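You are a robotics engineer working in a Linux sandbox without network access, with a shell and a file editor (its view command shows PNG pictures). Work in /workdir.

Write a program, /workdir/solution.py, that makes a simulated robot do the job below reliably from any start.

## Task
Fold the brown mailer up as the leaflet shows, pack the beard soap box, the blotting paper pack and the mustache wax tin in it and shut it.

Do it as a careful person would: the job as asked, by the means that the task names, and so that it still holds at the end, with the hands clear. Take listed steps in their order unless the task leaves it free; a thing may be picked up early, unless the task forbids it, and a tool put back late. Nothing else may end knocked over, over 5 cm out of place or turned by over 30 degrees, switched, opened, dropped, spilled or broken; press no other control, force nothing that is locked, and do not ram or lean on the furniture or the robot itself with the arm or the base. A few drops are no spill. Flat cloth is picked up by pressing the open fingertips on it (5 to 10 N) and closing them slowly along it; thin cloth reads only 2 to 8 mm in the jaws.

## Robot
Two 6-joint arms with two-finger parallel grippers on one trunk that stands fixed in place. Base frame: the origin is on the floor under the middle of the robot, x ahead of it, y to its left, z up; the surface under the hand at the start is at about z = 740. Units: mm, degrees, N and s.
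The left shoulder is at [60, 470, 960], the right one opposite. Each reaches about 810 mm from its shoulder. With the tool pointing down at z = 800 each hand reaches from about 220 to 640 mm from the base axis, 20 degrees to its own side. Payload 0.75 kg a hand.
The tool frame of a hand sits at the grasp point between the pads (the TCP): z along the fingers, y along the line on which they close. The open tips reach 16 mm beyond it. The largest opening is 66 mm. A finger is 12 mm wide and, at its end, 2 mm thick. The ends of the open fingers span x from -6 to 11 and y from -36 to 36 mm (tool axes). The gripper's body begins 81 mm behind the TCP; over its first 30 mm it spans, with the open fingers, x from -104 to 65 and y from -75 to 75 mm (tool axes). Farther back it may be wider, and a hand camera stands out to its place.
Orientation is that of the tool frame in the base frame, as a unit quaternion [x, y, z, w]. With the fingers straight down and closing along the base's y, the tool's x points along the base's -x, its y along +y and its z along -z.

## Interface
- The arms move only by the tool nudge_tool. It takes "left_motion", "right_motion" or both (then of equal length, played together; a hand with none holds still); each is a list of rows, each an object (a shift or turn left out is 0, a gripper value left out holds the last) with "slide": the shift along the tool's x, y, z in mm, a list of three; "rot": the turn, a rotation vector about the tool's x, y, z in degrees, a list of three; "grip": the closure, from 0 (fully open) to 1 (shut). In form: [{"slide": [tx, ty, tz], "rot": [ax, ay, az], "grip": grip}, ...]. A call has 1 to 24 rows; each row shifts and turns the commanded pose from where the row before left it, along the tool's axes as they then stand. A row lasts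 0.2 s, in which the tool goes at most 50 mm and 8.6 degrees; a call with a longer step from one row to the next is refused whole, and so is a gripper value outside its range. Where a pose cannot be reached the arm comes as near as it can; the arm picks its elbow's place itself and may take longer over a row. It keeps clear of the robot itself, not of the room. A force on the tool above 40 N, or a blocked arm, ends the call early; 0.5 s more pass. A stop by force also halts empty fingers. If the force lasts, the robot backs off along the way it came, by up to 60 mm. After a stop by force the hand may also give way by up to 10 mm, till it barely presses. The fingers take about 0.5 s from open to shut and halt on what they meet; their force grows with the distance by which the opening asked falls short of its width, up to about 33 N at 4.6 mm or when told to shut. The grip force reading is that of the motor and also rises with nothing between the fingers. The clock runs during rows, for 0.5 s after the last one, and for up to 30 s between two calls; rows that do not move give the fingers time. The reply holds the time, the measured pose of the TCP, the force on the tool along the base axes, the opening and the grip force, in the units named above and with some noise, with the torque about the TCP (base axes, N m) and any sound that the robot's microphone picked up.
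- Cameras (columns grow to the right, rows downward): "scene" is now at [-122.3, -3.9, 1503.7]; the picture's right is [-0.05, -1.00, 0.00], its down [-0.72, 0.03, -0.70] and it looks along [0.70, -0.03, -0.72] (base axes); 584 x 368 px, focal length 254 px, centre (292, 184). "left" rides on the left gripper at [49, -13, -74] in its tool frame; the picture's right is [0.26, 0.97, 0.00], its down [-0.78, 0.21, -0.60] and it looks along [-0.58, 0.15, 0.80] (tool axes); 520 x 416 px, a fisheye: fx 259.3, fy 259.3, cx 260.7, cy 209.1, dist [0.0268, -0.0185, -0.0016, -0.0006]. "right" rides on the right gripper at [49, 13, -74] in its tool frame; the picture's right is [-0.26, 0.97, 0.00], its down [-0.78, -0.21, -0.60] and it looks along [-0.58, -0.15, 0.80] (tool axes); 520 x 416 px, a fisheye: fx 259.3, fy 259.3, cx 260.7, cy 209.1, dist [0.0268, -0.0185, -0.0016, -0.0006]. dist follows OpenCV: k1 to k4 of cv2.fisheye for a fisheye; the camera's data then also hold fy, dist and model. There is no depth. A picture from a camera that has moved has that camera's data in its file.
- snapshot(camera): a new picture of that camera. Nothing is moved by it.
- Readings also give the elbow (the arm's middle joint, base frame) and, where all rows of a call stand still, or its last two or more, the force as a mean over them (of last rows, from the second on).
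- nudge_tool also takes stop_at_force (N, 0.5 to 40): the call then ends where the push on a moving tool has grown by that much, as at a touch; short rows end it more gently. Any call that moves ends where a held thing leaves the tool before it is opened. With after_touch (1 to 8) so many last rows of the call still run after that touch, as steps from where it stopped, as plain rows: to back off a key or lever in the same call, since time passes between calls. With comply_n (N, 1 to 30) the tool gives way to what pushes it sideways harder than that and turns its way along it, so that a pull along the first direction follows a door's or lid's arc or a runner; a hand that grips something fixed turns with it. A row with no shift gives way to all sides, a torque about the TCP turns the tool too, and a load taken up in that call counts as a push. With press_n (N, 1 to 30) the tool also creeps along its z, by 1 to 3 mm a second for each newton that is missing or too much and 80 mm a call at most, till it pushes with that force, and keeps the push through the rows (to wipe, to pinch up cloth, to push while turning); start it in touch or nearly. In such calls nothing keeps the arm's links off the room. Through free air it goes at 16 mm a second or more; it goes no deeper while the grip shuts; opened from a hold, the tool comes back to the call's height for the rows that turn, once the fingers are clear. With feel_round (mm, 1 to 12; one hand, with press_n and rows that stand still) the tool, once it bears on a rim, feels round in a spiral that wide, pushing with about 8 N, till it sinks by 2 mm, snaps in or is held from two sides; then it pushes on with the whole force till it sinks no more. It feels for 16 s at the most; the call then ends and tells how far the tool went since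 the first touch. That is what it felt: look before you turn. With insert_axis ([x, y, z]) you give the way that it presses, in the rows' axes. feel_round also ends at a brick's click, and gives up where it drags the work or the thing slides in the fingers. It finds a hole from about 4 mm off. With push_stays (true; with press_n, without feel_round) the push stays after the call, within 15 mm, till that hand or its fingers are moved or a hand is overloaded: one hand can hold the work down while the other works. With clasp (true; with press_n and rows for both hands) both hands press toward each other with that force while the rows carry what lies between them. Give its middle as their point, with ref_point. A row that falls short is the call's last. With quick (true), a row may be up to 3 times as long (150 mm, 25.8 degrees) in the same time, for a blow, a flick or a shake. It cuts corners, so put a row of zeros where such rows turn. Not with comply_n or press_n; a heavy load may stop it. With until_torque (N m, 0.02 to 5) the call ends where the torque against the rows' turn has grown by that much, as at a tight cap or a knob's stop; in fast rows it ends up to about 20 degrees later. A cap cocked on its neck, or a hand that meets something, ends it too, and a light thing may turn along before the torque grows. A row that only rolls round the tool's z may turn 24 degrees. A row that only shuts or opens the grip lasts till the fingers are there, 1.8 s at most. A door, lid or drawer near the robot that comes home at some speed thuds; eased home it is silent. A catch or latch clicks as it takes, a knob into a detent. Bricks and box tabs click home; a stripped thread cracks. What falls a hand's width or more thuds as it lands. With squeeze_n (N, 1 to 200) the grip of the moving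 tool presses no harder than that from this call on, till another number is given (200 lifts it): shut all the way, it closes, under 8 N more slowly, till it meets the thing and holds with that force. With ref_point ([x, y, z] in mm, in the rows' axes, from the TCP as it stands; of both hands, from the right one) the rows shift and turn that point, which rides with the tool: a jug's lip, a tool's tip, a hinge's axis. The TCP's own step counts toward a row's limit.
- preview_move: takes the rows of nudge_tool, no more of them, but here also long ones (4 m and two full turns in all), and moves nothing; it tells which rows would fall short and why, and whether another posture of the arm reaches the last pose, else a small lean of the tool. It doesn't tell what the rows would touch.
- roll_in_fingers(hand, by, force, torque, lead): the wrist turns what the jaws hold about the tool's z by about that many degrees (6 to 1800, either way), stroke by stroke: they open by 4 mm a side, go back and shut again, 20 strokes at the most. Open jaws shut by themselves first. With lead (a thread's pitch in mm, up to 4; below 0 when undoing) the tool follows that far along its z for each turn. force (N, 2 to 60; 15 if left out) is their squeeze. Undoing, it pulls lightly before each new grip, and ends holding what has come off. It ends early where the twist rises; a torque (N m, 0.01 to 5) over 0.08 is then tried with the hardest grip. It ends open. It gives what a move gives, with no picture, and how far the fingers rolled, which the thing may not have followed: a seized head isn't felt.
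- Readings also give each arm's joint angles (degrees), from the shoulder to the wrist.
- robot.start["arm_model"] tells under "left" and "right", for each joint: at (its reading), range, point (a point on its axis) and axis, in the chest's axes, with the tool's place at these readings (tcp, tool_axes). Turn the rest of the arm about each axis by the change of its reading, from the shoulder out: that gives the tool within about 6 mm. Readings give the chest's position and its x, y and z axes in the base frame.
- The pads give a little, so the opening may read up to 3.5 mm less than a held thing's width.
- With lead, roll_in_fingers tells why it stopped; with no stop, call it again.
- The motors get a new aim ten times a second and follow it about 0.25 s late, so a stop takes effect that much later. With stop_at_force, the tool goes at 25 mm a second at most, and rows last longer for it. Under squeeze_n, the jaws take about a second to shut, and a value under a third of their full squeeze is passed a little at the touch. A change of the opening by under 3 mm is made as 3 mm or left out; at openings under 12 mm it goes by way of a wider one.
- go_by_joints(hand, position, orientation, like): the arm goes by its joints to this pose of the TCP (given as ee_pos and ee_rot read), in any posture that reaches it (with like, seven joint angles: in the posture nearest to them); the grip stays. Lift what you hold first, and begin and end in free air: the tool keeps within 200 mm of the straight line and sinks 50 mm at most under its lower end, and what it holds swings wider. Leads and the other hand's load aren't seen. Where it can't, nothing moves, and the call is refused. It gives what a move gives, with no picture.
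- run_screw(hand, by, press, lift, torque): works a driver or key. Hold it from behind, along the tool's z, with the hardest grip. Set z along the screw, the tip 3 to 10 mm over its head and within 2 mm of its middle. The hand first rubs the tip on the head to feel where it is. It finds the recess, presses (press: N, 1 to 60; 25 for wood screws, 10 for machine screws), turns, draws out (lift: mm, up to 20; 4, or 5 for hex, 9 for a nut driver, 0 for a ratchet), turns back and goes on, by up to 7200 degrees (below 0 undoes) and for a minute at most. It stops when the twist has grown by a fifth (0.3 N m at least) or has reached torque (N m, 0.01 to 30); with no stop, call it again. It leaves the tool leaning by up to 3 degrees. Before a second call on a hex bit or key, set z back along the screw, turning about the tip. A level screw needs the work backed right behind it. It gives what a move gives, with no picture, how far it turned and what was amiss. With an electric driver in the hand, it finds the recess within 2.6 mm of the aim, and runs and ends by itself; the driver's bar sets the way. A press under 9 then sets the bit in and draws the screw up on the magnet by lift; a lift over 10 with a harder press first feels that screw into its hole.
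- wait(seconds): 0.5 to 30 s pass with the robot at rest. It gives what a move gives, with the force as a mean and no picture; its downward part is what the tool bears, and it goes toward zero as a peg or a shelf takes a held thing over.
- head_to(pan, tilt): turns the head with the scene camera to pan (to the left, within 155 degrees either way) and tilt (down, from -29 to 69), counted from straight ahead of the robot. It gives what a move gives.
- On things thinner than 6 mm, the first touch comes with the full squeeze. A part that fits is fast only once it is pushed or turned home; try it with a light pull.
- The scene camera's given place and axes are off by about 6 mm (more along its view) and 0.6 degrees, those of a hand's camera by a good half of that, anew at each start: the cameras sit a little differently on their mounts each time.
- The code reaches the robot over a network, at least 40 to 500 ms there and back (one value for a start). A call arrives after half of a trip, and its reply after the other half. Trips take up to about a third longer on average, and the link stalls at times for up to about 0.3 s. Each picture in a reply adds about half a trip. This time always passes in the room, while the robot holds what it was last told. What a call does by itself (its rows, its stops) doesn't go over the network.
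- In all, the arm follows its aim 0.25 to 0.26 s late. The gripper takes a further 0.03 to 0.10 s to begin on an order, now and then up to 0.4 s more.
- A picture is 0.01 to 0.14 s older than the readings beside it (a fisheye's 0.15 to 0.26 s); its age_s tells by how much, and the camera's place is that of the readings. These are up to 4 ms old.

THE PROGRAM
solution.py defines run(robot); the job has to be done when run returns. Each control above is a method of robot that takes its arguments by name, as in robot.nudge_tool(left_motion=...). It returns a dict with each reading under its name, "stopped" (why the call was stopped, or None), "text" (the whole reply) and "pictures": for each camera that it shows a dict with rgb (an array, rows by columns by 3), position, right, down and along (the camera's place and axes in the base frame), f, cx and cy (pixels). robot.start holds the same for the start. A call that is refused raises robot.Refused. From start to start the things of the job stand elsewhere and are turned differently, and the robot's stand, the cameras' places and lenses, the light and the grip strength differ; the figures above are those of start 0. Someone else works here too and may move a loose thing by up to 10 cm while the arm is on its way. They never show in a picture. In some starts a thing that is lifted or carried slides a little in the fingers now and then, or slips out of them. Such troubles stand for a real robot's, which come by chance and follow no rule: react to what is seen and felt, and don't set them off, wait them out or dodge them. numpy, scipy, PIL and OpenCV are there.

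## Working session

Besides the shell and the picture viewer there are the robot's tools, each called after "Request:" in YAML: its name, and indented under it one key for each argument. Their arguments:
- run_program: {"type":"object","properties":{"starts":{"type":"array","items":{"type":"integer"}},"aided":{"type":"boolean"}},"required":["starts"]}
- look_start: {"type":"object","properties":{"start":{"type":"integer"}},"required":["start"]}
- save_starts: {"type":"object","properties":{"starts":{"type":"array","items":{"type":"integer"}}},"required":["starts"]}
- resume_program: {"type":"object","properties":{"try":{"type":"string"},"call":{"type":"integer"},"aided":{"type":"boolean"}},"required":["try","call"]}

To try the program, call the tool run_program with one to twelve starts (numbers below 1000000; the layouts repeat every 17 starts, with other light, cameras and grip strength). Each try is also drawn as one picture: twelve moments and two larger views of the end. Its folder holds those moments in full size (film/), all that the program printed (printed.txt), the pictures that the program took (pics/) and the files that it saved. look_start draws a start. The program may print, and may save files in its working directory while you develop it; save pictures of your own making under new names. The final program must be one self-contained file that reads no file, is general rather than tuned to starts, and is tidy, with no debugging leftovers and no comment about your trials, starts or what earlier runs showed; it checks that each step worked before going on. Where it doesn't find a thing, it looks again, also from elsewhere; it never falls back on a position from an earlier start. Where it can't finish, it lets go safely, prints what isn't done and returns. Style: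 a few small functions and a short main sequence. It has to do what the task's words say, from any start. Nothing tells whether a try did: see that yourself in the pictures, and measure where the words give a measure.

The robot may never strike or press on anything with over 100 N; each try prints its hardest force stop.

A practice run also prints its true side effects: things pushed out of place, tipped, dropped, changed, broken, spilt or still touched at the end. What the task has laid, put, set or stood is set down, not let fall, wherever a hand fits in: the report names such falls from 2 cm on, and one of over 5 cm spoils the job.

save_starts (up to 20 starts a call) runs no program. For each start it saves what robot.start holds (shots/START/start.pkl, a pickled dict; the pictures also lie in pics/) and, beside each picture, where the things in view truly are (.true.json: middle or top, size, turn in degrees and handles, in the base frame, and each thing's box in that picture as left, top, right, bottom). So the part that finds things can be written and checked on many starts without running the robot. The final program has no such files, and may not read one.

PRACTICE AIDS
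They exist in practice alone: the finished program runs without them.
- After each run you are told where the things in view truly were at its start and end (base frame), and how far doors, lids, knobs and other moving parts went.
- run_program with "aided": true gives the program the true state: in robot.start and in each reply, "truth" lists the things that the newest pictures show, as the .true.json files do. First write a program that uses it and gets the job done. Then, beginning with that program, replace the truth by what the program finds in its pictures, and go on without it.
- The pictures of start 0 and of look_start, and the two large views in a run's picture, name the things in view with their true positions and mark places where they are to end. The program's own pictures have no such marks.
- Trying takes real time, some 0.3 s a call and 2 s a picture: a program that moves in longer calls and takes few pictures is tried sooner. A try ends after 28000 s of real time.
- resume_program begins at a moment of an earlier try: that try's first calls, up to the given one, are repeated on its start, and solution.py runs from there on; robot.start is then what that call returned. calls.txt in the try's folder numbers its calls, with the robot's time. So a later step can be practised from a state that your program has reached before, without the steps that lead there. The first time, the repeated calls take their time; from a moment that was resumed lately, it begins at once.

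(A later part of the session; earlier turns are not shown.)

```bash
cd /workdir && cat src/00_head.py src/10_kin.py src/30_model.py
```

```text
"""Fold a roll-end mailer with two hands, pack three things in it and shut it."""
import re

import cv2
import numpy as np
from scipy.ndimage import map_coordinates
from scipy.optimize import least_squares
from scipy.spatial.transform import Rotation

TABLE = 740.0
SIDE = {"left": 1, "right": -1}
OTHER = {"left": "right", "right": "left"}
UP = np.array([0.0, 0.0, 1.0])


class Unfinished(Exception):
    """A step could not be done."""


# ---------------------------------------------------------------- geometry

def turn(axis, degrees):
    x, y, z = np.asarray(axis, float) / np.linalg.norm(axis)
    k = np.array([[0, -z, y], [z, 0, -x], [-y, x, 0]])
    a = np.radians(degrees)
    return np.eye(3) + np.sin(a) * k + (1 - np.cos(a)) * k @ k


def rx(a):
    return turn((1, 0, 0), a)


def ry(a):
    return turn((0, 1, 0), a)


def rz(a):
    return turn((0, 0, 1), a)


def pose(rot=None, pos=(0, 0, 0)):
    t = np.eye(4)
    t[:3, :3] = np.eye(3) if rot is None else rot
    t[:3, 3] = pos
    return t


def inv(t):
    return pose(t[:3, :3].T, -t[:3, :3].T @ t[:3, 3])


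def apply(t, points):
    return np.asarray(points, float) @ t[:3, :3].T + t[:3, 3]


def rotvec(rot):
    return Rotation.from_matrix(rot).as_rotvec(degrees=True)


def small_pose(x):
    """The pose of a shift x[:3] and a rotation vector x[3:]."""
    return pose(Rotation.from_rotvec(x[3:], degrees=True).as_matrix(), x[:3])


def unit(v):
    v = np.asarray(v, float)
    return v / (np.linalg.norm(v, axis=-1, keepdims=True) + 1e-12)


def wrap(degrees):
    return (degrees + 180) % 360 - 180


# ---------------------------------------------------------------- arm kinematics

UPPER_ARM = np.array([59.55, 0.0, 300.0])
FOREARM = 300.0
HAND = 199.8
RANGE = np.array([[-173, -102, 15, -173, -103, -173], [173, 69, 176, 173, 124, 173]])


def shoulder(hand):
    return np.array([60.0, 470.0 * SIDE[hand], 960.0])


def chain(hand, q):
    """A point on each joint's axis, the axes, and the tool's pose."""
    s, p0 = SIDE[hand], shoulder(hand)
    r0 = rz(-s * q[0])
    r1 = r0 @ ry(q[1])
    r2 = r1 @ ry(q[2] - 90)
    r3 = r2 @ rx(-s * q[3])
    r4 = r3 @ ry(q[4])
    r5 = r4 @ rx(-s * q[5])
    p1 = p0 + r1 @ UPPER_ARM
    p2 = p1 + r2[:, 0] * FOREARM
    axes = [-s * UP, r0[:, 1], r1[:, 1], -s * r2[:, 0], r3[:, 1], -s * r4[:, 0]]
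    tool = pose(r5 @ ry(90), p2 + r5[:, 0] * HAND)
    return np.array([p0, p0, p1, p2, p2, p2]), np.array(axes), tool


def forward(hand, q):
    return chain(hand, q)[2]


def inverse(hand, tool):
    """The joint angles for a tool pose, elbow up and wrist bent down."""
    s = SIDE[hand]
    w = tool[:3, 3] - tool[:3, 2] * HAND - shoulder(hand)
    upper, r = np.linalg.norm(UPPER_ARM), np.hypot(w[0], w[1])
    d = min(np.hypot(r, w[2]), upper + FOREARM - 0.01)
    rise = np.arctan2(w[2], r) + np.arccos((upper ** 2 + d * d - FOREARM ** 2) / (2 * upper * d))
    heading = np.degrees(np.arctan2(w[1], w[0]))
    lean = np.degrees(np.arctan2(UPPER_ARM[2], UPPER_ARM[0]) - rise)
    dip = -np.degrees(np.arctan2(w[2] - upper * np.sin(rise), r - upper * np.cos(rise)))
    m = (rz(heading) @ ry(dip)).T @ tool[:3, :3] @ ry(-90)
    roll, bend, twist = np.degrees([np.arctan2(m[1, 0], -m[2, 0]), np.arccos(np.clip(m[0, 0], -1, 1)),
                                    np.arctan2(m[0, 1], m[0, 2])])
    return wrap(np.array([-s * heading, lean, dip - lean + 90, -s * roll, bend, -s * twist]))


def torques(hand, q, point, force):
    """The joint torques (N m) of a force at a point of the hand."""
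    points, axes, tool = chain(hand, q)
    return np.cross(axes, apply(tool, point) - points) @ np.asarray(force, float) / 1000


def room(hand, tool):
    """How far a tool pose is from the limits of the arm, roughly in degrees."""
    q, reach = inverse(hand, tool), np.linalg.norm(apply(tool, (0, 0, -HAND)) - shoulder(hand))
    return min((592 - reach) / 2, 2 * (66 - q[1]), q[2] - 22, 168 - abs(q[3]), q[4] - 20, 120 - q[4], 166 - abs(q[5]))


# ---------------------------------------------------------------- the mailer's shape
# The mailer's frame lies in the middle of its floor: u (x) toward the lid, v (y) to the left.

CARD = 2.8
FLOOR_U, FLOOR_V, WALL = 56.5, 93.3, 62.9
EAR_V, WING_V, LID = 89.9, 81.9, 109.6


def both_sides(half):
    return half + [(u, -v) for u, v in reversed(half)]


def flat_panels():
    """name: (parent, a point of the hinge, its axis, the outline in the flat blank)."""
    panels = {
        "floor": (None, (0, 0), (0, 1), [(-56.5, 93.3), (56.5, 93.3), (56.5, -93.3), (-56.5, -93.3)]),
        "front": ("floor", (-FLOOR_U, 0), (0, 1),
                  both_sides([(-109.4, 0.1), (-112.3, 7.1), (-119.4, 10), (-119.4, 89.9), (-56.5, 89.9)])),
        "back": ("floor", (FLOOR_U, 0), (0, -1), both_sides([(119.4, 89.9), (56.5, 89.9)])),
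        "lid": ("back", (119.4, 0), (0, -1), both_sides([(229, 81.9), (119.4, 81.9)])),
        "tuck": ("lid", (229, 0), (0, -1),
                 both_sides([(286.5, 59), (284.5, 68), (278, 75), (268, 77.3), (229, 77.3)])),
    }
    ear = [(60, 89.9), (60.3, 138.5), (63.5, 142), (102, 142), (116, 117.5), (117.3, 89.9)]
    wing = [(121.5, 81.9), (125.3, 96), (135, 110), (150, 124), (168.5, 135.8), (204.5, 135.8), (224, 81.9)]
    for hand, s in SIDE.items():
        for name, parent, v, outline in (
                ("outer", "floor", FLOOR_V, [(-58.3, 93.3), (-58.3, 156.2), (58.3, 156.2), (58.3, 93.3)]),
                ("top", hand + " outer", 156.2, [(-54.3, 156.2), (-54.3, 163.1), (54.3, 163.1), (54.3, 156.2)]),
                ("inner", hand + " top", 163.1, [(-54.2, 163.1), (-51.2, 225.3), (51.2, 225.3), (54.2, 163.1)]),
                ("front ear", "front", EAR_V, [(-a, b) for a, b in ear]),
                ("back ear", "back", EAR_V, ear),
                ("wing", "lid", WING_V, wing)):
            panels[f"{hand} {name}"] = (parent, (0, s * v), (s, 0), [(a, s * b) for a, b in outline])
    return panels


PANELS = flat_panels()
NAMES = list(PANELS)
HINGES = NAMES[1:]
SLOTS = [[(a * u, s * v) for u, v in ((18, 84.2), (42.3, 84.2), (42.3, 89), (18, 89))]
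         for a in (1, -1) for s in (1, -1)]


def fold(angles):
    """The pose of each panel (flat coordinates to the mailer's frame) at these hinge angles."""
    poses = {"floor": np.eye(4)}
    for name in HINGES:
        parent, point, axis, _ = PANELS[name]
        rot, point = turn((*axis, 0), angles.get(name, 0)), np.array([*point, 0.0])
        poses[name] = poses[parent] @ pose(rot, point - rot @ point)
    return poses


def panel_map():
    """The flat blank as a picture of panel numbers, a pixel to half a millimetre."""
    image = np.full((1000, 1200), 255, np.uint8)
    for k, outline in [(k, PANELS[n][3]) for k, n in enumerate(NAMES)] + [(255, s) for s in SLOTS]:
        cv2.fillPoly(image, [np.round((np.array(outline) + (300, 250)) * 16).astype(np.int32)], k, shift=3)
    return image


PANEL_MAP = panel_map()


def panel_at(points):
    cols, rows = np.round((points[..., :2] + (300, 250)) * 2).astype(int).T
    return PANEL_MAP[np.clip(rows, 0, 999), np.clip(cols, 0, 1199)].T


def cast(poses, origin, rays):
    """The number of the first panel on each ray (255: none)."""
    first, nearest = np.full(len(rays), 255), np.full(len(rays), np.inf)
    for k, name in enumerate(NAMES):
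        back = inv(poses[name])
        o, d = apply(back, origin), rays @ back[:3, :3].T
        t = np.clip((np.sign(o[2]) * CARD / 2 - o[2]) / (d[:, 2] + 1e-12), -1, 2000)
        hit = (t > 0) & (t < nearest) & (panel_at(o + d * t[:, None]) == k)
        first[hit], nearest[hit] = k, t[hit]
    return first


def edge_samples(step=4.0):
    """Points on the cut edges and creases: panel, place, outward direction, and which are creases."""
    rows = []
    for k, outline in [(k, PANELS[n][3]) for k, n in enumerate(NAMES)] + [(0, s) for s in SLOTS]:
        outline = np.array(outline, float)
        for a, b in zip(outline, np.roll(outline, -1, 0)):
            length = np.linalg.norm(b - a)
            normal = unit([b[1] - a[1], a[0] - b[0]])
            if panel_at((a + b) / 2 + normal * 1.2) == k:
                normal = -normal
            count = int((length - 2) / step)
            for t in (np.arange(count) + 1) / (count + 1):
                point = a + (b - a) * t
                beyond = panel_at(point + normal)
                if beyond == 255 or beyond < k:
                    rows.append((k, *point, *normal, beyond != 255))
    rows = np.array(rows)
    flat = np.zeros((len(rows), 1))
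    return rows[:, 0].astype(int), np.hstack([rows[:, 1:3], flat]), np.hstack([rows[:, 3:5], flat]), rows[:, 5] > 0


EDGE_PANEL, EDGE_POINT, EDGE_OUT, EDGE_CREASE = edge_samples()
```

```bash
cd /workdir && cat src/60_rig.py src/65_hand.py
```

```text
# ---------------------------------------------------------------- moving the arms

TIP = np.array([3.0, 0.0, 16.2])
OPENING = 66.0
STIFFNESS = np.radians([70.0, 265.0, 220.0, 28.0, 70.0, 10.0])
FRICTION = np.array([0.13, 0.85, 0.48, 0.14, 0.2, 0.22])
SAG = np.array([[0, 0, 0, 0], [-0.28, 2.33, 0.34, -0.17], [0, -0.34, 1.39, 0.25],
                [0, 0, 1.52, 1.38], [0, 0, -1.45, 0.82], [0, 0, 0, 1.04]])


def sag(hand, q):
    """How far its own weight pulls each joint from its aim."""
    points, axes, tool = chain(hand, q)
    masses = [points[2], points[3], tool[:3, 3], apply(tool, (-100, 0, 0))]
    return sum(SAG[:, k] * (np.cross(axes, m - points) @ -UP) / 1000 for k, m in enumerate(masses))


class Way:
    """A waypoint: the tool's true pose, the opening, and the force with which the fingertips push."""

    def __init__(self, tool, gap=0.0, force=(0, 0, 0)):
        self.tool, self.gap, self.force = tool, gap, np.array(force, float)

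    def toward(self, other, t):
        rot = self.tool[:3, :3] @ Rotation.from_rotvec(t * rotvec(self.tool[:3, :3].T @ other.tool[:3, :3]), degrees=True).as_matrix()
        tip = (1 - t) * apply(self.tool, TIP) + t * apply(other.tool, TIP)
        return Way(pose(rot, tip - rot @ TIP), (1 - t) * self.gap + t * other.gap, (1 - t) * self.force + t * other.force)

    def shifted(self, shift, gap=None, force=(0, 0, 0)):
        return Way(pose(None, shift) @ self.tool, self.gap if gap is None else gap, force)


class Arm:
    """What one arm was last told, and how to make its soft joints go where they should."""

    def __init__(self, hand, belief, reply):
        self.hand, self.belief = hand, belief
        self.read(reply)
        self.restart(self.resting(), OPENING)

    def resting(self):
        """The command that holds the arm where it is, which is what a stop leaves it with."""
        return forward(self.hand, self.q - sag(self.hand, self.q))

    def restart(self, command, gap):
        self.command, self.way = command, Way(self.tool(), gap)
        self.aim, self.heading, self.trim = self.q.copy(), np.zeros(6), np.zeros(6)

    def read(self, reply):
        rot = Rotation.from_quat(reply[self.hand + "_ee_rot"]).as_matrix()
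        self.reading = pose(rot, reply[self.hand + "_ee_pos"])
        self.q = inverse(self.hand, self.reading)
        self.gap = reply[self.hand + "_finger_gap"]
        self.force = np.array(reply[self.hand + "_ft_force"])

    def tool(self):
        return self.belief.tool(self.hand, self.q)

    def tip(self, finger=0):
        return apply(self.tool(), TIP + (0, finger * self.gap / 2, 0))

    def plan(self, way):
        """The command for a waypoint, with the joints' sag, friction and give allowed for."""
        q = self.belief.joints(self.hand, way.tool)
        moved = np.abs(q - self.aim) > 0.04
        self.heading = np.where(moved, np.sign(q - self.aim), self.heading)
        self.aim, self.way = np.where(moved, q, self.aim), way
        push = torques(self.hand, q, TIP, way.force) / STIFFNESS
        command = forward(self.hand, np.clip(q - sag(self.hand, q) + FRICTION * self.heading + self.trim + push, *RANGE))
        return command, float(np.clip(1 - way.gap / OPENING, 0, 1))


def split(step, grip, count):
    """One step as so many rows."""
    spin, rows = rotvec(step[:3, :3]) / count, []
    for k in range(count):
        slide = Rotation.from_rotvec(-k * spin, degrees=True).apply(step[:3, 3] / count)
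        rows.append({"slide": slide.tolist(), "rot": spin.tolist(), "grip": grip})
    return rows


class Rig:
    """Both arms, the cameras and what is known of the mailer."""

    def __init__(self, robot):
        self.robot, self.belief = robot, Belief()
        self.arms = {hand: Arm(hand, self.belief, robot.start) for hand in SIDE}
        self.hands = {hand: Hand(self, hand) for hand in SIDE}
        self.clicks, self.carrying = 0, False

    def take(self, reply):
        self.reply = reply
        self.clicks += reply.get("heard", "").count("click")
        for arm in self.arms.values():
            arm.read(reply)

    def move(self, paths, step=20.0):
        """Take each hand named through its waypoints, at most `step` mm in a row."""
        plan = []
        for ways in zip(*paths.values()):
            starts = [self.arms[hand].way for hand in paths]
            count = max(self.row_count(a, b, step) for a, b in zip(starts, ways))
            for t in np.arange(1, count + 1) / count:
                plan.append({hand: self.arms[hand].plan(a.toward(b, t)) for hand, a, b in zip(paths, starts, ways)})
        for _ in range(4):
            plan = self.play(plan)
            if not plan:
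                return
        raise Unfinished("a move was stopped again and again")

    def play(self, plan):
        """Send commands as rows. Returns those that are left when a thing has slid off the fingers."""
        rows, origin = {hand: [] for hand in plan[0]}, []
        for k, commands in enumerate(plan):
            steps = {hand: inv(self.arms[hand].command) @ command for hand, (command, _) in commands.items()}
            parts = 1 + int(max(max(np.linalg.norm(s[:3, 3]) / 48, np.linalg.norm(rotvec(s[:3, :3])) / 8.3) for s in steps.values()))
            origin += [k] * parts
            for hand, (command, grip) in commands.items():
                rows[hand] += split(steps[hand], grip, parts)
                self.arms[hand].command = command
        size = int(np.ceil(len(origin) / np.ceil(len(origin) / 24)))
        for k in range(0, len(origin), size):
            self.take(self.robot.nudge_tool(**{hand + "_motion": r[k:k + size] for hand, r in rows.items()}))
            stop = self.reply["stopped"] or "out of reach" * ("out of reach" in self.reply["text"])
            if "left the tool" in stop and not self.carrying:
                for hand in rows:
                    self.arms[hand].command = self.arms[hand].resting()
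                return plan[origin[k + int(re.search(r"row (\d+)", stop).group(1)) - 1]:]
            if stop:
                for hand in rows:
                    self.arms[hand].restart(self.arms[hand].resting(), self.arms[hand].way.gap)
                raise Unfinished(f"a move was stopped: {stop}")
        return []

    @staticmethod
    def row_count(a, b, step):
        shift = np.linalg.norm(apply(a.tool, TIP) - apply(b.tool, TIP))
        spin = np.linalg.norm(rotvec(a.tool[:3, :3].T @ b.tool[:3, :3]))
        return 1 + int(max(shift / step, spin / min(7, 0.6 * step), np.linalg.norm(a.force - b.force) / 3))

    def go(self, hand, *ways, step=20.0):
        self.move({hand: list(ways)}, step)

    def settle(self, hand, tolerance=0.7):
        """Work off what is left between a free hand and its waypoint."""
        arm = self.arms[hand]
        for _ in range(3):
            if np.linalg.norm(arm.tip() - apply(arm.way.tool, TIP)) < tolerance:
                break
            miss = self.belief.joints(hand, arm.way.tool) - arm.q
            arm.trim += np.where(miss * arm.heading > 0, 0.7, 0.4) * miss
            arm.aim = arm.q.copy()
            self.go(hand, arm.way, arm.way)

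    def jump(self, hand, tool):
        """A long move in free air, by the joints."""
        arm = self.arms[hand]
        q = self.belief.joints(hand, tool)
        arm.command = forward(hand, q - sag(hand, q))
        self.take(self.robot.go_by_joints(hand=hand, position=arm.command[:3, 3].tolist(),
                                          orientation=Rotation.from_matrix(arm.command[:3, :3]).as_quat().tolist(),
                                          like=np.insert(q, 2, 0).tolist()))
        arm.restart(arm.command, arm.way.gap)

    def swing(self, hand, way):
        """A move in free air, straight in the joints."""
        start, end = (self.belief.joints(hand, w.tool) for w in (self.arms[hand].way, way))
        self.arms[hand].trim[:] = 0
        count = 1 + int(max(np.abs(end - start) * (2, 2, 2, 1, 1, 1)) / 7)
        self.go(hand, *[Way(self.belief.tool(hand, q), way.gap) for q in np.linspace(start, end, count + 1)[1:]], step=45)

    def feel(self, hand, way, force, direction=-UP, reach=12.0, step=0.7):
        """Creep on from a waypoint until something pushes back with that force."""
        arm = self.arms[hand]
        self.go(hand, way.shifted(-2 * direction), way, step=3)
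        idle = min(-arm.force @ direction, 4.0)
        for depth in np.arange(step, reach, step):
            self.go(hand, way.shifted(depth * direction))
            if -arm.force @ direction - idle > force:
                return
        raise Unfinished("a fingertip met nothing where it should have")

    def press(self, hand, force):
        """Bear down with a hand that touches, until it reads about that force."""
        arm = self.arms[hand]
        for _ in range(5):
            if arm.force[2] > force - 1.5:
                break
            self.go(hand, arm.way.shifted(0 * UP, force=arm.way.force - 0.5 * (force - arm.force[2]) * UP))

    def grip(self, hand, gap):
        """Move the fingers alone. Returns the opening that they reach."""
        arm = self.arms[hand]
        arm.way = arm.way.shifted(0 * UP, gap, arm.way.force)
        self.take(self.robot.nudge_tool(**{hand + "_motion": [{"grip": 1 - gap / OPENING}]}))
        return arm.gap

    def pause(self, seconds):
        self.take(self.robot.wait(seconds=seconds))

    def picture(self, camera):
        return Picture(self.robot.snapshot(camera=camera)["pictures"][camera])

    def look(self, camera, reaches=(12, 7, 4, 3)):
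        self.seen = self.picture(camera)
        return self.belief.update(camera, self.seen, reaches)


def attitude(heading, lean=0.0, toward=0.0):
    """The tool pointing down with the camera's side toward `heading`, its wrist then leant toward an azimuth."""
    return turn(rz(toward) @ (0, 1, 0), lean) @ rz(heading + 180) @ ry(180)


def at(rot, point, gap=0.0, finger=0, force=(0, 0, 0)):
    """The waypoint with the middle between the fingertips (or one of them: +1, -1) at a point."""
    return Way(pose(rot, np.asarray(point, float) - rot @ (TIP + (0, finger * gap / 2, 0))), gap, force)


def home(hand):
    """Over the things beside the mailer."""
    return at(attitude(180), (350, 330 * SIDE[hand], 1000), OPENING)


def post(hand):
    """Beside the mailer, with the camera on it."""
    s = SIDE[hand]
    return at(attitude(90 * s, 30, 90 * s), (345, 10 + 215 * s, 970), OPENING)


class Hand:
    """An arm at work on the mailer. Places are given as for the left hand, in the mailer's frame.

    A stance is the heading of the hand's camera side, the wrist's lean and the azimuth that it leans to."""

    def __init__(self, rig, name):
        self.rig, self.name, self.arm, self.side = rig, name, rig.arms[name], SIDE[name]
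        self.mirror = np.array([1, self.side, 1])
        self.busy, self.way_out = False, None

    def way(self, point, stance, gap=0.0, finger=0, force=(0, 0, 0)):
        box, (heading, lean, toward) = self.rig.belief.box(), stance
        rot = box[:3, :3] @ attitude(heading * self.side, lean, toward * self.side)
        return at(rot, apply(box, point * self.mirror), gap, finger * self.side, self.along(force))

    def along(self, vector):
        return self.rig.belief.box()[:3, :3] @ (vector * self.mirror)

    def squared(self, heading, lean, toward):
        """The stance that stays the same to the robot however the mailer is turned."""
        askew = self.side * self.rig.belief.place()[2]
        return heading - askew, lean, toward - askew

    def tip(self, finger=0):
        return apply(inv(self.rig.belief.box()), self.arm.tip(finger * self.side)) * self.mirror

    def spot(self, panel, point, angles, base="floor"):
        """Where a point of a panel, given in the flat blank, lies at these hinge angles."""
        poses = fold(angles)
        return apply(inv(poses[base]) @ poses[panel], point)

    def go(self, *ways, step=12.0):
        self.rig.go(self.name, *ways, step=step)

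    def shift(self, vector, gap=None, step=20.0):
        self.go(self.arm.way.shifted(self.along(vector), gap), step=step)

    def swing(self, way):
        self.busy, self.way_out = True, None
        self.rig.swing(self.name, way)

    def leave(self, *shifts):
        """Stop pushing, let go and withdraw: by these shifts, the way it came, or back along the fingers."""
        self.shift((0, 0, 0))
        if self.arm.gap > self.arm.way.gap + 1.5:
            self.rig.grip(self.name, min(max(self.arm.gap + 8, 36), OPENING))
        for vector in shifts or self.way_out or ():
            self.shift(vector, step=np.linalg.norm(vector) / 4 + 2)
        if not shifts and not self.way_out:
            back = -50 * self.arm.way.tool[:3, 2]
            self.go(self.arm.way.shifted(back), self.arm.way.shifted(back + 50 * UP))
        self.rig.swing(self.name, post(self.name))
        self.busy = False

    def land(self, point, stance, force, above=(0, 0, 60), height=1.4):
        """Press down on a place of the card with the shut fingertips."""
        point = np.array([*point, height + 5.6])
        self.swing(self.way(point + above, stance))
        self.go(self.way(point + 4 * UP, stance), step=20)
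        self.way_out = (0, 0, 10), above
        self.rig.feel(self.name, self.way(point, stance), 2.0)
        self.rig.press(self.name, force)

    def hold(self, point, stance, force, above=(0, 0, 60), height=1.4):
        self.land(point, stance, force, above, height)
        survey(self.rig)
        if np.linalg.norm(self.tip()[:2] - point) > 14:
            raise Unfinished("the mailer is not under the holding hand")

    def hold_ridge(self):
        self.hold((-25, 89), (0, 45, 90), 16, (0, 30, 50), 64.5)

    def clamp(self, force=10.0, place=36.0, lean=20.0):
        """Take the standing front wall between the fingers, bring the mailer to the bench and bear down on it."""
        belief, way = self.rig.belief, self.way(np.array([-FLOOR_U, place, 33]), (-90, lean, 90), 44)
        self.swing(way.shifted(self.along((-45, 10, 75))))
        self.go(way.shifted(self.along((-14, 0, 42))), way)
        self.way_out = (-12, 5, 45), (-35, 10, 35)
        self.rig.settle(self.name, 1.5)
        if not 0.8 < self.rig.grip(self.name, 0) < 6:
            raise Unfinished("the front wall is not between the fingers")
        if not belief.near(BENCH, 12, 4):
            start = belief.box()
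            belief.x[belief.PLACE] = BENCH
            self.go(Way(belief.box() @ inv(start) @ self.arm.way.tool), step=8)
        self.rig.press(self.name, force)
        survey(self.rig)
```

```bash
cd /workdir && cat src/80_steps.py
```

```text
# ---------------------------------------------------------------- folding

# The mailer is folded at the bench. While its lid lies flat it needs more room ahead, and so lies aslant.
BENCH = np.array([362, 10, 0])
ASLANT = {"left": np.array([312, -20, -40]), "right": np.array([312, 20, 40])}


def drag(rig, place):
    """Slide the blank to a place with a fingertip on each side of it."""
    belief, hands, start = rig.belief, rig.hands.values(), rig.belief.box()
    points = (-10, 125), (35, 125), (40, 75), (88, 112), (175, 105)
    for hand in hands:
        ahead = [min(apply(box, (*p, 0) * hand.mirror)[0] for box in (start, box_at(place))) > 260 for p in points]
        hand.land(points[np.argmax(ahead)], hand.squared(180, 30, 90), 9)
    paths = {hand.name: [] for hand in hands}
    for stage in np.linspace(belief.place(), place, 6)[1:]:
        for hand in hands:
            tip = apply(hand.arm.way.tool, TIP)
            shift = apply(box_at(stage) @ inv(start), tip) - tip
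            paths[hand.name].append(hand.arm.way.shifted(shift, force=hand.arm.way.force + 4 * unit(shift) - 2 * UP))
    belief.x[belief.PLACE] = place
    rig.move(paths, step=6)
    rig.move({hand.name: [hand.arm.way.shifted(0 * UP), hand.arm.way.shifted(8 * UP)] for hand in hands}, step=3)


def push(hand, holder, ways, step=8.0):
    """Take a hand through waypoints while the holding hand sets itself against the push."""
    rest = holder.arm.way
    braced = [rest.shifted(0 * UP, force=rest.force[2] * UP - 0.55 * way.force * (1, 1, 0)) for way in ways]
    hand.rig.move({hand.name: ways, holder.name: braced}, step)
    watch(hand, holder)


def force_home(hand, holder, way, limit=22.0):
    """Bear down until the fingertip is as deep as the waypoint or presses with the limit, and let the crease set."""
    want, normal = apply(way.tool, TIP), unit(way.force)
    for _ in range(12):
        push(hand, holder, [way], step=4)
        short = (want - hand.arm.tip()) @ normal
        if short < 0.7 or hand.arm.force[2] > limit:
            break
        way = way.shifted(-min(short, 2.0) * UP, force=way.force)
    hand.rig.pause(6)
    watch(hand, holder)


def pry(hand, holder, panel, edge, inward, heading, shape, angles, force, base="floor"):
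    """Lift a flat panel with one upright finger against its cut edge; shape(angle) gives the hinge angles.

    The first stroke holds by friction alone and leaves the edge a little up; the second gets under it."""
    rig, edge, inward = hand.rig, np.array([*edge, 0.0]), unit([*inward, 0])
    outward = np.degrees(np.arctan2(-inward[1], -inward[0]))
    finger, outside = np.sign(wrap(heading - outward)), edge - 5 * inward

    def way(point, force=0.0):
        return hand.way(point, (heading, 6, outward), OPENING, finger, force * inward)

    def stage(angle, depth, force):
        point = hand.spot(panel, edge, shape(angle), base)
        return way(point + (level - min(depth, point[2] / 2)) * UP - (force == 0) * 6 * inward, force)

    def stroke(top, depth):
        hand.go(stage(0, 0, 0.1), stage(0, 0, 2), step=2)
        push(hand, holder, [stage(0, 0, force)])
        push(hand, holder, [stage(a, depth, force if a < 30 else 0.55 * force) for a in np.linspace(0, top, 9)[1:]], 5)
        rig.pause(3)

    def find_table():
        hand.go(way(outside + 9 * UP))
        rig.feel(hand.name, way(outside + 4 * UP), 2.0)
        return hand.tip(finger)[2] + 0.4

    hand.swing(way(outside + 60 * UP))
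    hand.go(way(outside + 25 * UP))
    rig.belief.loosen(3, 1)
    rig.look(hand.name)
    level = find_table()
    stroke(angles[0], 0)
    push(hand, holder, [stage(t * angles[0], 0, 0) for t in (1, 0.6, 0.3)], 10)
    level = find_table()
    stroke(angles[1], 10)


def break_back(hand, holder):
    """Hold the back wall down and lift the floor, so that the lid stands off the table afterwards."""
    def shape(angle):
        return {"back": angle, "front": min(7, 0.4 * angle)}

    WATCH[:] = "back", "front"
    holder.hold((88, -30), holder.squared(180, 35, 90), 16)
    pry(hand, holder, "front", (-119.4, 45), (1, 0), -90, shape, (23, 52), 8, "back")
    push(hand, holder, [hand.arm.way.shifted(hand.along(v)) for v in ((-20, 0, -10), (-65, 0, -50))], 10)
    hand.leave((-15, 0, 70))
    holder.leave((0, 0, 12), (0, 20, 80))
    hand.rig.belief.expect({"back": 25, "front": 2}, 5)


def fold_front(hand, holder):
    """Card springs back by a good third, so the wall is folded far over. The blank is then drawn nearer."""
    def way(angle, pushing=1):
        frame = fold({"front": angle})["front"]
        edge = hand.spot("front", (-119.4, 42, -1.4), {"front": angle})
        normal, down = (frame[:3, 2], frame[:3, 0]) if angle > 90 else (np.array([1, 0, 0]), -UP)
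        stance = -90, np.interp(angle, (45, 100), (6, 20)), np.interp(angle, (45, 75), (180, 100))
        return hand.way(edge + 10 * down, stance, OPENING, 1, pushing * 4.5 * normal)

    WATCH[:] = "front", "back", "left front ear"
    holder.hold((12, 3), (-90, 30, 60), 22, (0, 0, 110))
    start = hand.rig.belief.angles()["front"]
    if start < 50:
        pry(hand, holder, "front", (-119.4, 42), (1, 0), -90, lambda a: {"front": a}, (26, 45), 13)
    else:
        hand.swing(way(40, 0).shifted(70 * UP))
        hand.go(way(40, 0))
    push(hand, holder, [way(a) for a in range(55, 146, 10)], 10)
    force_home(hand, holder, way(153))
    push(hand, holder, [way(a, 0) for a in range(140, 75, -15)], 12)
    hand.leave((-15, 10, 60))
    hand.rig.belief.expect({"front": 92}, 4)
    hand.rig.belief.expect({"left front ear": -20, "right front ear": -20}, 20)
    if hand.rig.belief.place()[0] > 345:
        holder.go(holder.arm.way.shifted((-30, 0, 0), force=(-5, 0, -14)), step=5)
        hand.rig.belief.x[Belief.PLACE] -= 30, 0, 0


def fold_back(hand, holder):
    """Swing the lid over with a level finger under the tuck flap, then slide down it and press on the back wall."""
    def way(angle, reach=245, pushing=1):
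        angles = {"back": angle, "lid": pushing * np.interp(reach, (120, 245), (0, 7))}
        lean = min(np.interp(angle, (25, 50), (74, 80)), np.interp(reach, (170, 245), (40, 80)))
        toward = np.interp(angle, (25, 50), (14, 0)) + np.interp(reach, (105, 245), (70, 90))
        point = reach, np.interp(reach, (105, 245), (30, 60)), np.interp(reach, (170, 245), (-3.5, -10))
        force = pushing * 200 / (reach - FLOOR_U) * fold(angles)["lid"][:3, 2]
        stance = np.interp(angle, (40, 130), (95, 160)), lean, toward
        return hand.way(hand.spot("lid", point, angles), stance, force=force)

    WATCH[:] = "back", "lid", "front", "left back ear"
    holder.hold((-10, 147), (180, 38, 90), 20, (0, 30, 60))
    start = hand.rig.belief.angles()["back"] - 6
    hand.swing(way(start, pushing=0).shifted(hand.along((0, 100, 10))))
    hand.go(way(start, pushing=0))
    push(hand, holder, [way(a) for a in np.linspace(start, 130, 10)[1:]], 10)
    push(hand, holder, [way(130, reach) for reach in (220, 195, 170, 140, 105)], 6)
    force_home(hand, holder, way(151, 105))
    push(hand, holder, [way(131, r, 0.3) for r in (105, 145, 195)] + [way(a, pushing=0) for a in range(125, 75, -12)], 10)
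    hand.leave((0, 100, 0))
    hand.rig.belief.expect({"back": 88, "lid": 0}, 4)
    hand.rig.belief.expect({"left back ear": -10, "right back ear": -10}, 15)


def fold_flap(hand, holder, way, behind, top):
    """Push a flap from behind round its upright crease, wait for the crease to set and let it come back."""
    start = way(-10, 0).shifted(hand.along(behind))
    hand.swing(start.shifted(hand.along((0, 85, 65))))
    hand.go(start)
    push(hand, holder, [way(a) for a in np.linspace(-10, top, 11)], 10)
    hand.rig.pause(5)
    push(hand, holder, [way(a, 0) for a in range(135, 74, -15)], 12)
    hand.shift((0, 90, 65))


def flap_stance(angle, wall):
    stances = {"front": ((200, 55, 90), (200, 55, 77)), "back": ((-20, 55, 90), (0, 55, 103))}[wall]
    return [np.interp(angle, (60, 140), pair) for pair in zip(*stances)]


def fold_ear(hand, holder, wall):
    """The ear is pushed low down, where the push hardly bends its wall."""
    ear, end = f"left {wall} ear", np.sign(PANELS[wall][1][0])

    def way(angle, pushing=1):
        angles = {wall: 87, ear: angle}
        point = hand.spot(ear, (75 * end, 131, -3 - 3 * abs(np.cos(np.radians(angle)))), angles)
        return hand.way(point, flap_stance(angle, wall), force=pushing * 1.8 * fold(angles)[ear][:3, 2])

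    WATCH[:] = f"{hand.name} {wall} ear", wall
    fold_flap(hand, holder, way, (40 * end, -10, 0), 150)
    hand.rig.belief.expect({f"{hand.name} {wall} ear": 90}, 8)


def square_back(hand, holder):
    """Push the back wall upright again by its lid's wing: the ears' creases have drawn it open."""
    ways = [hand.way(hand.spot("lid", (182, 122, -6), {"back": a}), (0, 55, 85)) for a in (65, 85, 97)]
    WATCH[:] = "front", "back", "lid"
    hand.swing(ways[0].shifted(hand.along((0, 80, 70))))
    hand.go(ways[0])
    push(hand, holder, ways[1:], 6)
    hand.rig.settle(hand.name, 2.0)
    watch(hand, holder)
    hand.go(ways[0])
    hand.shift((0, 80, 70))


def fold_ears(hand, holder):
    holder.clamp()
    fold_ear(hand, holder, "back")
    if hand.rig.belief.angles()[holder.name + " back ear"] > 45:
        square_back(hand, holder)
    fold_ear(hand, holder, "front")
    hand.leave((0, 5, 20))
    hand.rig.belief.expect({"front": 89, "back": 87}, 4)


# The side walls are worked on at this u, clear of the lid.
SIDE_U = -8


def rolling(hand, outer, curl, reach, pushing=1):
    """A fingertip on the inner wall, so far from its crease; the other finger comes up to the outer wall."""
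    top = np.interp(curl, (25, 50, 135), (4, 16, 98))
    angles = {"left outer": outer, "left top": top, "left inner": curl - top}
    point = hand.spot("left inner", (SIDE_U, 163.1 + reach, -2), angles)
    lean, gap = np.interp(curl, (135, 155), (10, 0)), np.interp(curl, (135, 155), (OPENING, 50))
    force = np.interp(curl, (20, 35), (0.4, 1)) * 150 / (reach + 5) * fold(angles)["left inner"][:3, 2]
    force[1] = min(force[1], np.interp(curl, (60, 100), (0, -1.5)))
    return hand.way(point, (0, lean, 90), gap, 1, pushing * force)


def raise_side(hand, holder):
    def prying(angle):
        outer, curl = np.interp(angle, (0, 28, 70), (0, 5, 35)), np.interp(angle, (0, 28, 70), (0, 28, 42))
        return {"left outer": outer, "left top": 0.3 * curl, "left inner": 0.7 * curl}

    def raising(outer):
        edge = hand.spot("left inner", (SIDE_U, 225.3, -1.4), {"left outer": outer, "left top": 10, "left inner": 28})
        return hand.way(edge - 12 * UP, (0, 6, 90), np.interp(outer, (40, 80), (OPENING, 25)), -1, (0, -2, 0))

    pry(hand, holder, "left inner", (SIDE_U, 225.3), (0, -1), 0, prying, (22, 70), 10)
    push(hand, holder, [raising(a) for a in (45, 58, 70, 80, 90)])
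    hand.rig.pause(3)
    push(hand, holder, [hand.arm.way.shifted(hand.along(v)) for v in ((0, 20, 10), (0, 90, 30), (0, 150, 30))], 15)
    hand.go(rolling(hand, 45, 15, 50, 0).shifted(hand.along((0, 20, 0))))


def roll_side(hand, holder):
    """Roll the inner wall over the ears, pushing close to the creases first so that the wall's top bends too."""
    stages = [(a, 22, 50) for a in (50, 70, 90)] + [(90, 25, 17)]
    stages += [(90, c, np.interp(c, (110, 156), (17, 58))) for c in (45, 60, 80, 100, 115, 130, 140, 148, 156)]
    for stage in stages:
        push(hand, holder, [rolling(hand, *stage)])


def latch_side(hand, holder):
    """Squeeze the rolled wall together and draw the inner wall down until both its tabs have clicked."""
    rig, clicks = hand.rig, hand.rig.clicks
    for height in (10, 30, 20, 35):
        if height > 10:
            hand.go(hand.way(np.array([SIDE_U, 89, height]), (0, 0, 90), 24))
        rig.grip(hand.name, 0)
        watch(hand, holder)
        top = hand.tip()[2]
        for force in range(8, 40, 4):
            hand.go(hand.arm.way.shifted(0 * UP, force=-force * UP))
            if hand.tip()[2] < top - 3 or hand.arm.force[2] > 29:
                break
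        watch(hand, holder)
        hand.shift((0, 0, 0))
        rig.grip(hand.name, 24)
        watch(hand, holder)
        if rig.clicks >= clicks + 2:
            break
    hand.leave((0, 0, 100))


def fold_side(hand, holder):
    WATCH[:] = [f"{hand.name} {n}" for n in ("outer", "top", "inner", "front ear", "back ear")] + ["front", "back"]
    holder.clamp(20)
    raise_side(hand, holder)
    mark(hand.rig, 'raised ' + hand.name, '')
    roll_side(hand, holder)
    mark(hand.rig, 'rolled ' + hand.name, '')
    latch_side(hand, holder)
    hand.rig.belief.expect({f"{hand.name} {part}": 90 for part in ("outer", "front ear", "back ear")}, 2)
    hand.rig.belief.expect({f"{hand.name} top": 82, f"{hand.name} inner": 97, "front": 90, "back": 89}, 2)


def seat_side(hand):
    """Bear on the top of a side wall until its tabs are home."""
    WATCH[:] = [f"{hand.name} {n}" for n in ("outer", "top", "inner", "front ear", "back ear")] + ["front", "back"]
    rig, way = hand.rig, hand.way(np.array([-28, 87, 72]), (-90, 10, 90), 14)
    hand.swing(way.shifted(50 * UP))
    hand.go(way.shifted(4 * UP))
    rig.settle(hand.name)
    rig.feel(hand.name, way, 3.0)
    for force in (12, 20, 30):
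        rig.press(hand.name, force)
        watch(hand, hand)
    rig.pause(3)
    hand.leave((0, 0, 10), (0, 0, 50))
    rig.belief.expect({f"{hand.name} top": 88, f"{hand.name} inner": 91}, 1)


# ---------------------------------------------------------------- shutting

def fold_tuck(hand, holder):
    """Take the tuck flap by its corner and turn it about its crease. Left a little open, it holds the lid shut."""
    rig = hand.rig
    holder.hold_ridge()
    box, angles = rig.belief.box(), rig.belief.angles()
    upright = {"back": angles["back"], "lid": angles["lid"]}
    grasp = hand.way(hand.spot("tuck", (252, 52, 0), upright), (-90, 60, 90), 30)

    def way(angle, gap, out=0.0):
        moved = box @ fold({"back": 90, "tuck": angle})["tuck"] @ inv(box @ fold(upright)["tuck"])
        return Way(moved @ grasp.tool @ pose(None, (0, 0, -out)), gap)

    WATCH[:] = "back", "lid", "tuck"
    hand.swing(way(angles["tuck"], 30, 60))
    hand.go(way(angles["tuck"], 30))
    rig.settle(hand.name, 1.5)
    rig.grip(hand.name, 4)
    push(hand, holder, [way(a, 4) for a in np.linspace(angles["tuck"], 120, 9)[1:]], 10)
    rig.pause(5)
    push(hand, holder, [way(a, 4) for a in (100, 85, 70)], 10)
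    rig.grip(hand.name, 30)
    hand.leave((0, 55, 30))
    rig.belief.expect({"tuck": 66, "lid": 2}, 5)


def fold_wing(hand, holder):
    def way(angle, pushing=1):
        angles = {"back": 89, "lid": pushing * np.interp(angle, (0, 30, 90, 150), (0, 7, 0, -4)), "left wing": angle}
        point = hand.spot("left wing", (168, 125, -3 - 3 * abs(np.cos(np.radians(angle)))), angles)
        return hand.way(point, flap_stance(angle, "back"), force=pushing * 3 * fold(angles)["left wing"][:3, 2])

    WATCH[:] = "back", "lid", "tuck", hand.name + " wing"
    holder.clamp(20, 20, 10)
    fold_flap(hand, holder, way, (15, 0, 0), 152)
    hand.leave((0, 5, 10))
    hand.rig.belief.expect({hand.name + " wing": 95, "lid": 0}, 5)


def shut_lid(hand, holder):
    """One fingertip on the tuck flap and one on the lid bring the lid down with the flap inside the front wall."""
    def both(lid, tuck, on_lid, on_tuck, forward, down):
        angles = {"back": 89.5, "lid": lid, "tuck": tuck}
        rear = hand.spot("lid", (229 - on_lid, 30, -1.4), angles)
        front = hand.spot("tuck", (229 + on_tuck, 30, -1.4), angles)
        u, _, z = rear - front
        tilt = np.degrees(np.arctan2(z, u))
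        stance = -90, np.hypot(tilt, 22), np.degrees(np.arctan2(22, -tilt))
        return hand.way((rear + front) / 2, stance, np.hypot(u, z), force=(forward, 0, -down))

    def one(panel, reach, lid, tuck, down):
        point = hand.spot(panel, (reach, 30, -1.4), {"back": 89.5, "lid": lid, "tuck": tuck})
        return hand.way(point, (-90, 22, 90), OPENING, 1 if panel == "tuck" else -1, (0, 0, -down))

    WATCH[:] = "back", "lid", "tuck", "left wing", "right wing", "front"
    holder.hold_ridge()
    ways = [one("tuck", 271, 0, tuck, down) for tuck, down in ((55, 0), (80, 2), (100, 3))]
    ways += [both(*stage) for stage in ((3, 116, 20, 42, 0, 3), (15, 116, 27, 41, -2, 4), (30, 116, 35, 39, -1, 5),
                                        (45, 116, 43, 37, 0, 6), (55, 116, 48, 35, 1, 6), (63, 116, 52, 31, 2, 6),
                                        (72, 110, 54, 24, 2, 6))]
    ways += [one("lid", 175, lid, 90, down) for lid, down in ((76, 5), (83, 6), (90, 8), (91, 14))]
    hand.swing(ways[0].shifted(30 * UP))
    for way in ways:
        push(hand, holder, [way], 6)
    hand.rig.pause(5)
    hand.leave((0, 0, 10), (0, 0, 60))
    hand.rig.belief.expect({"lid": 90, "tuck": 89}, 3)
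```

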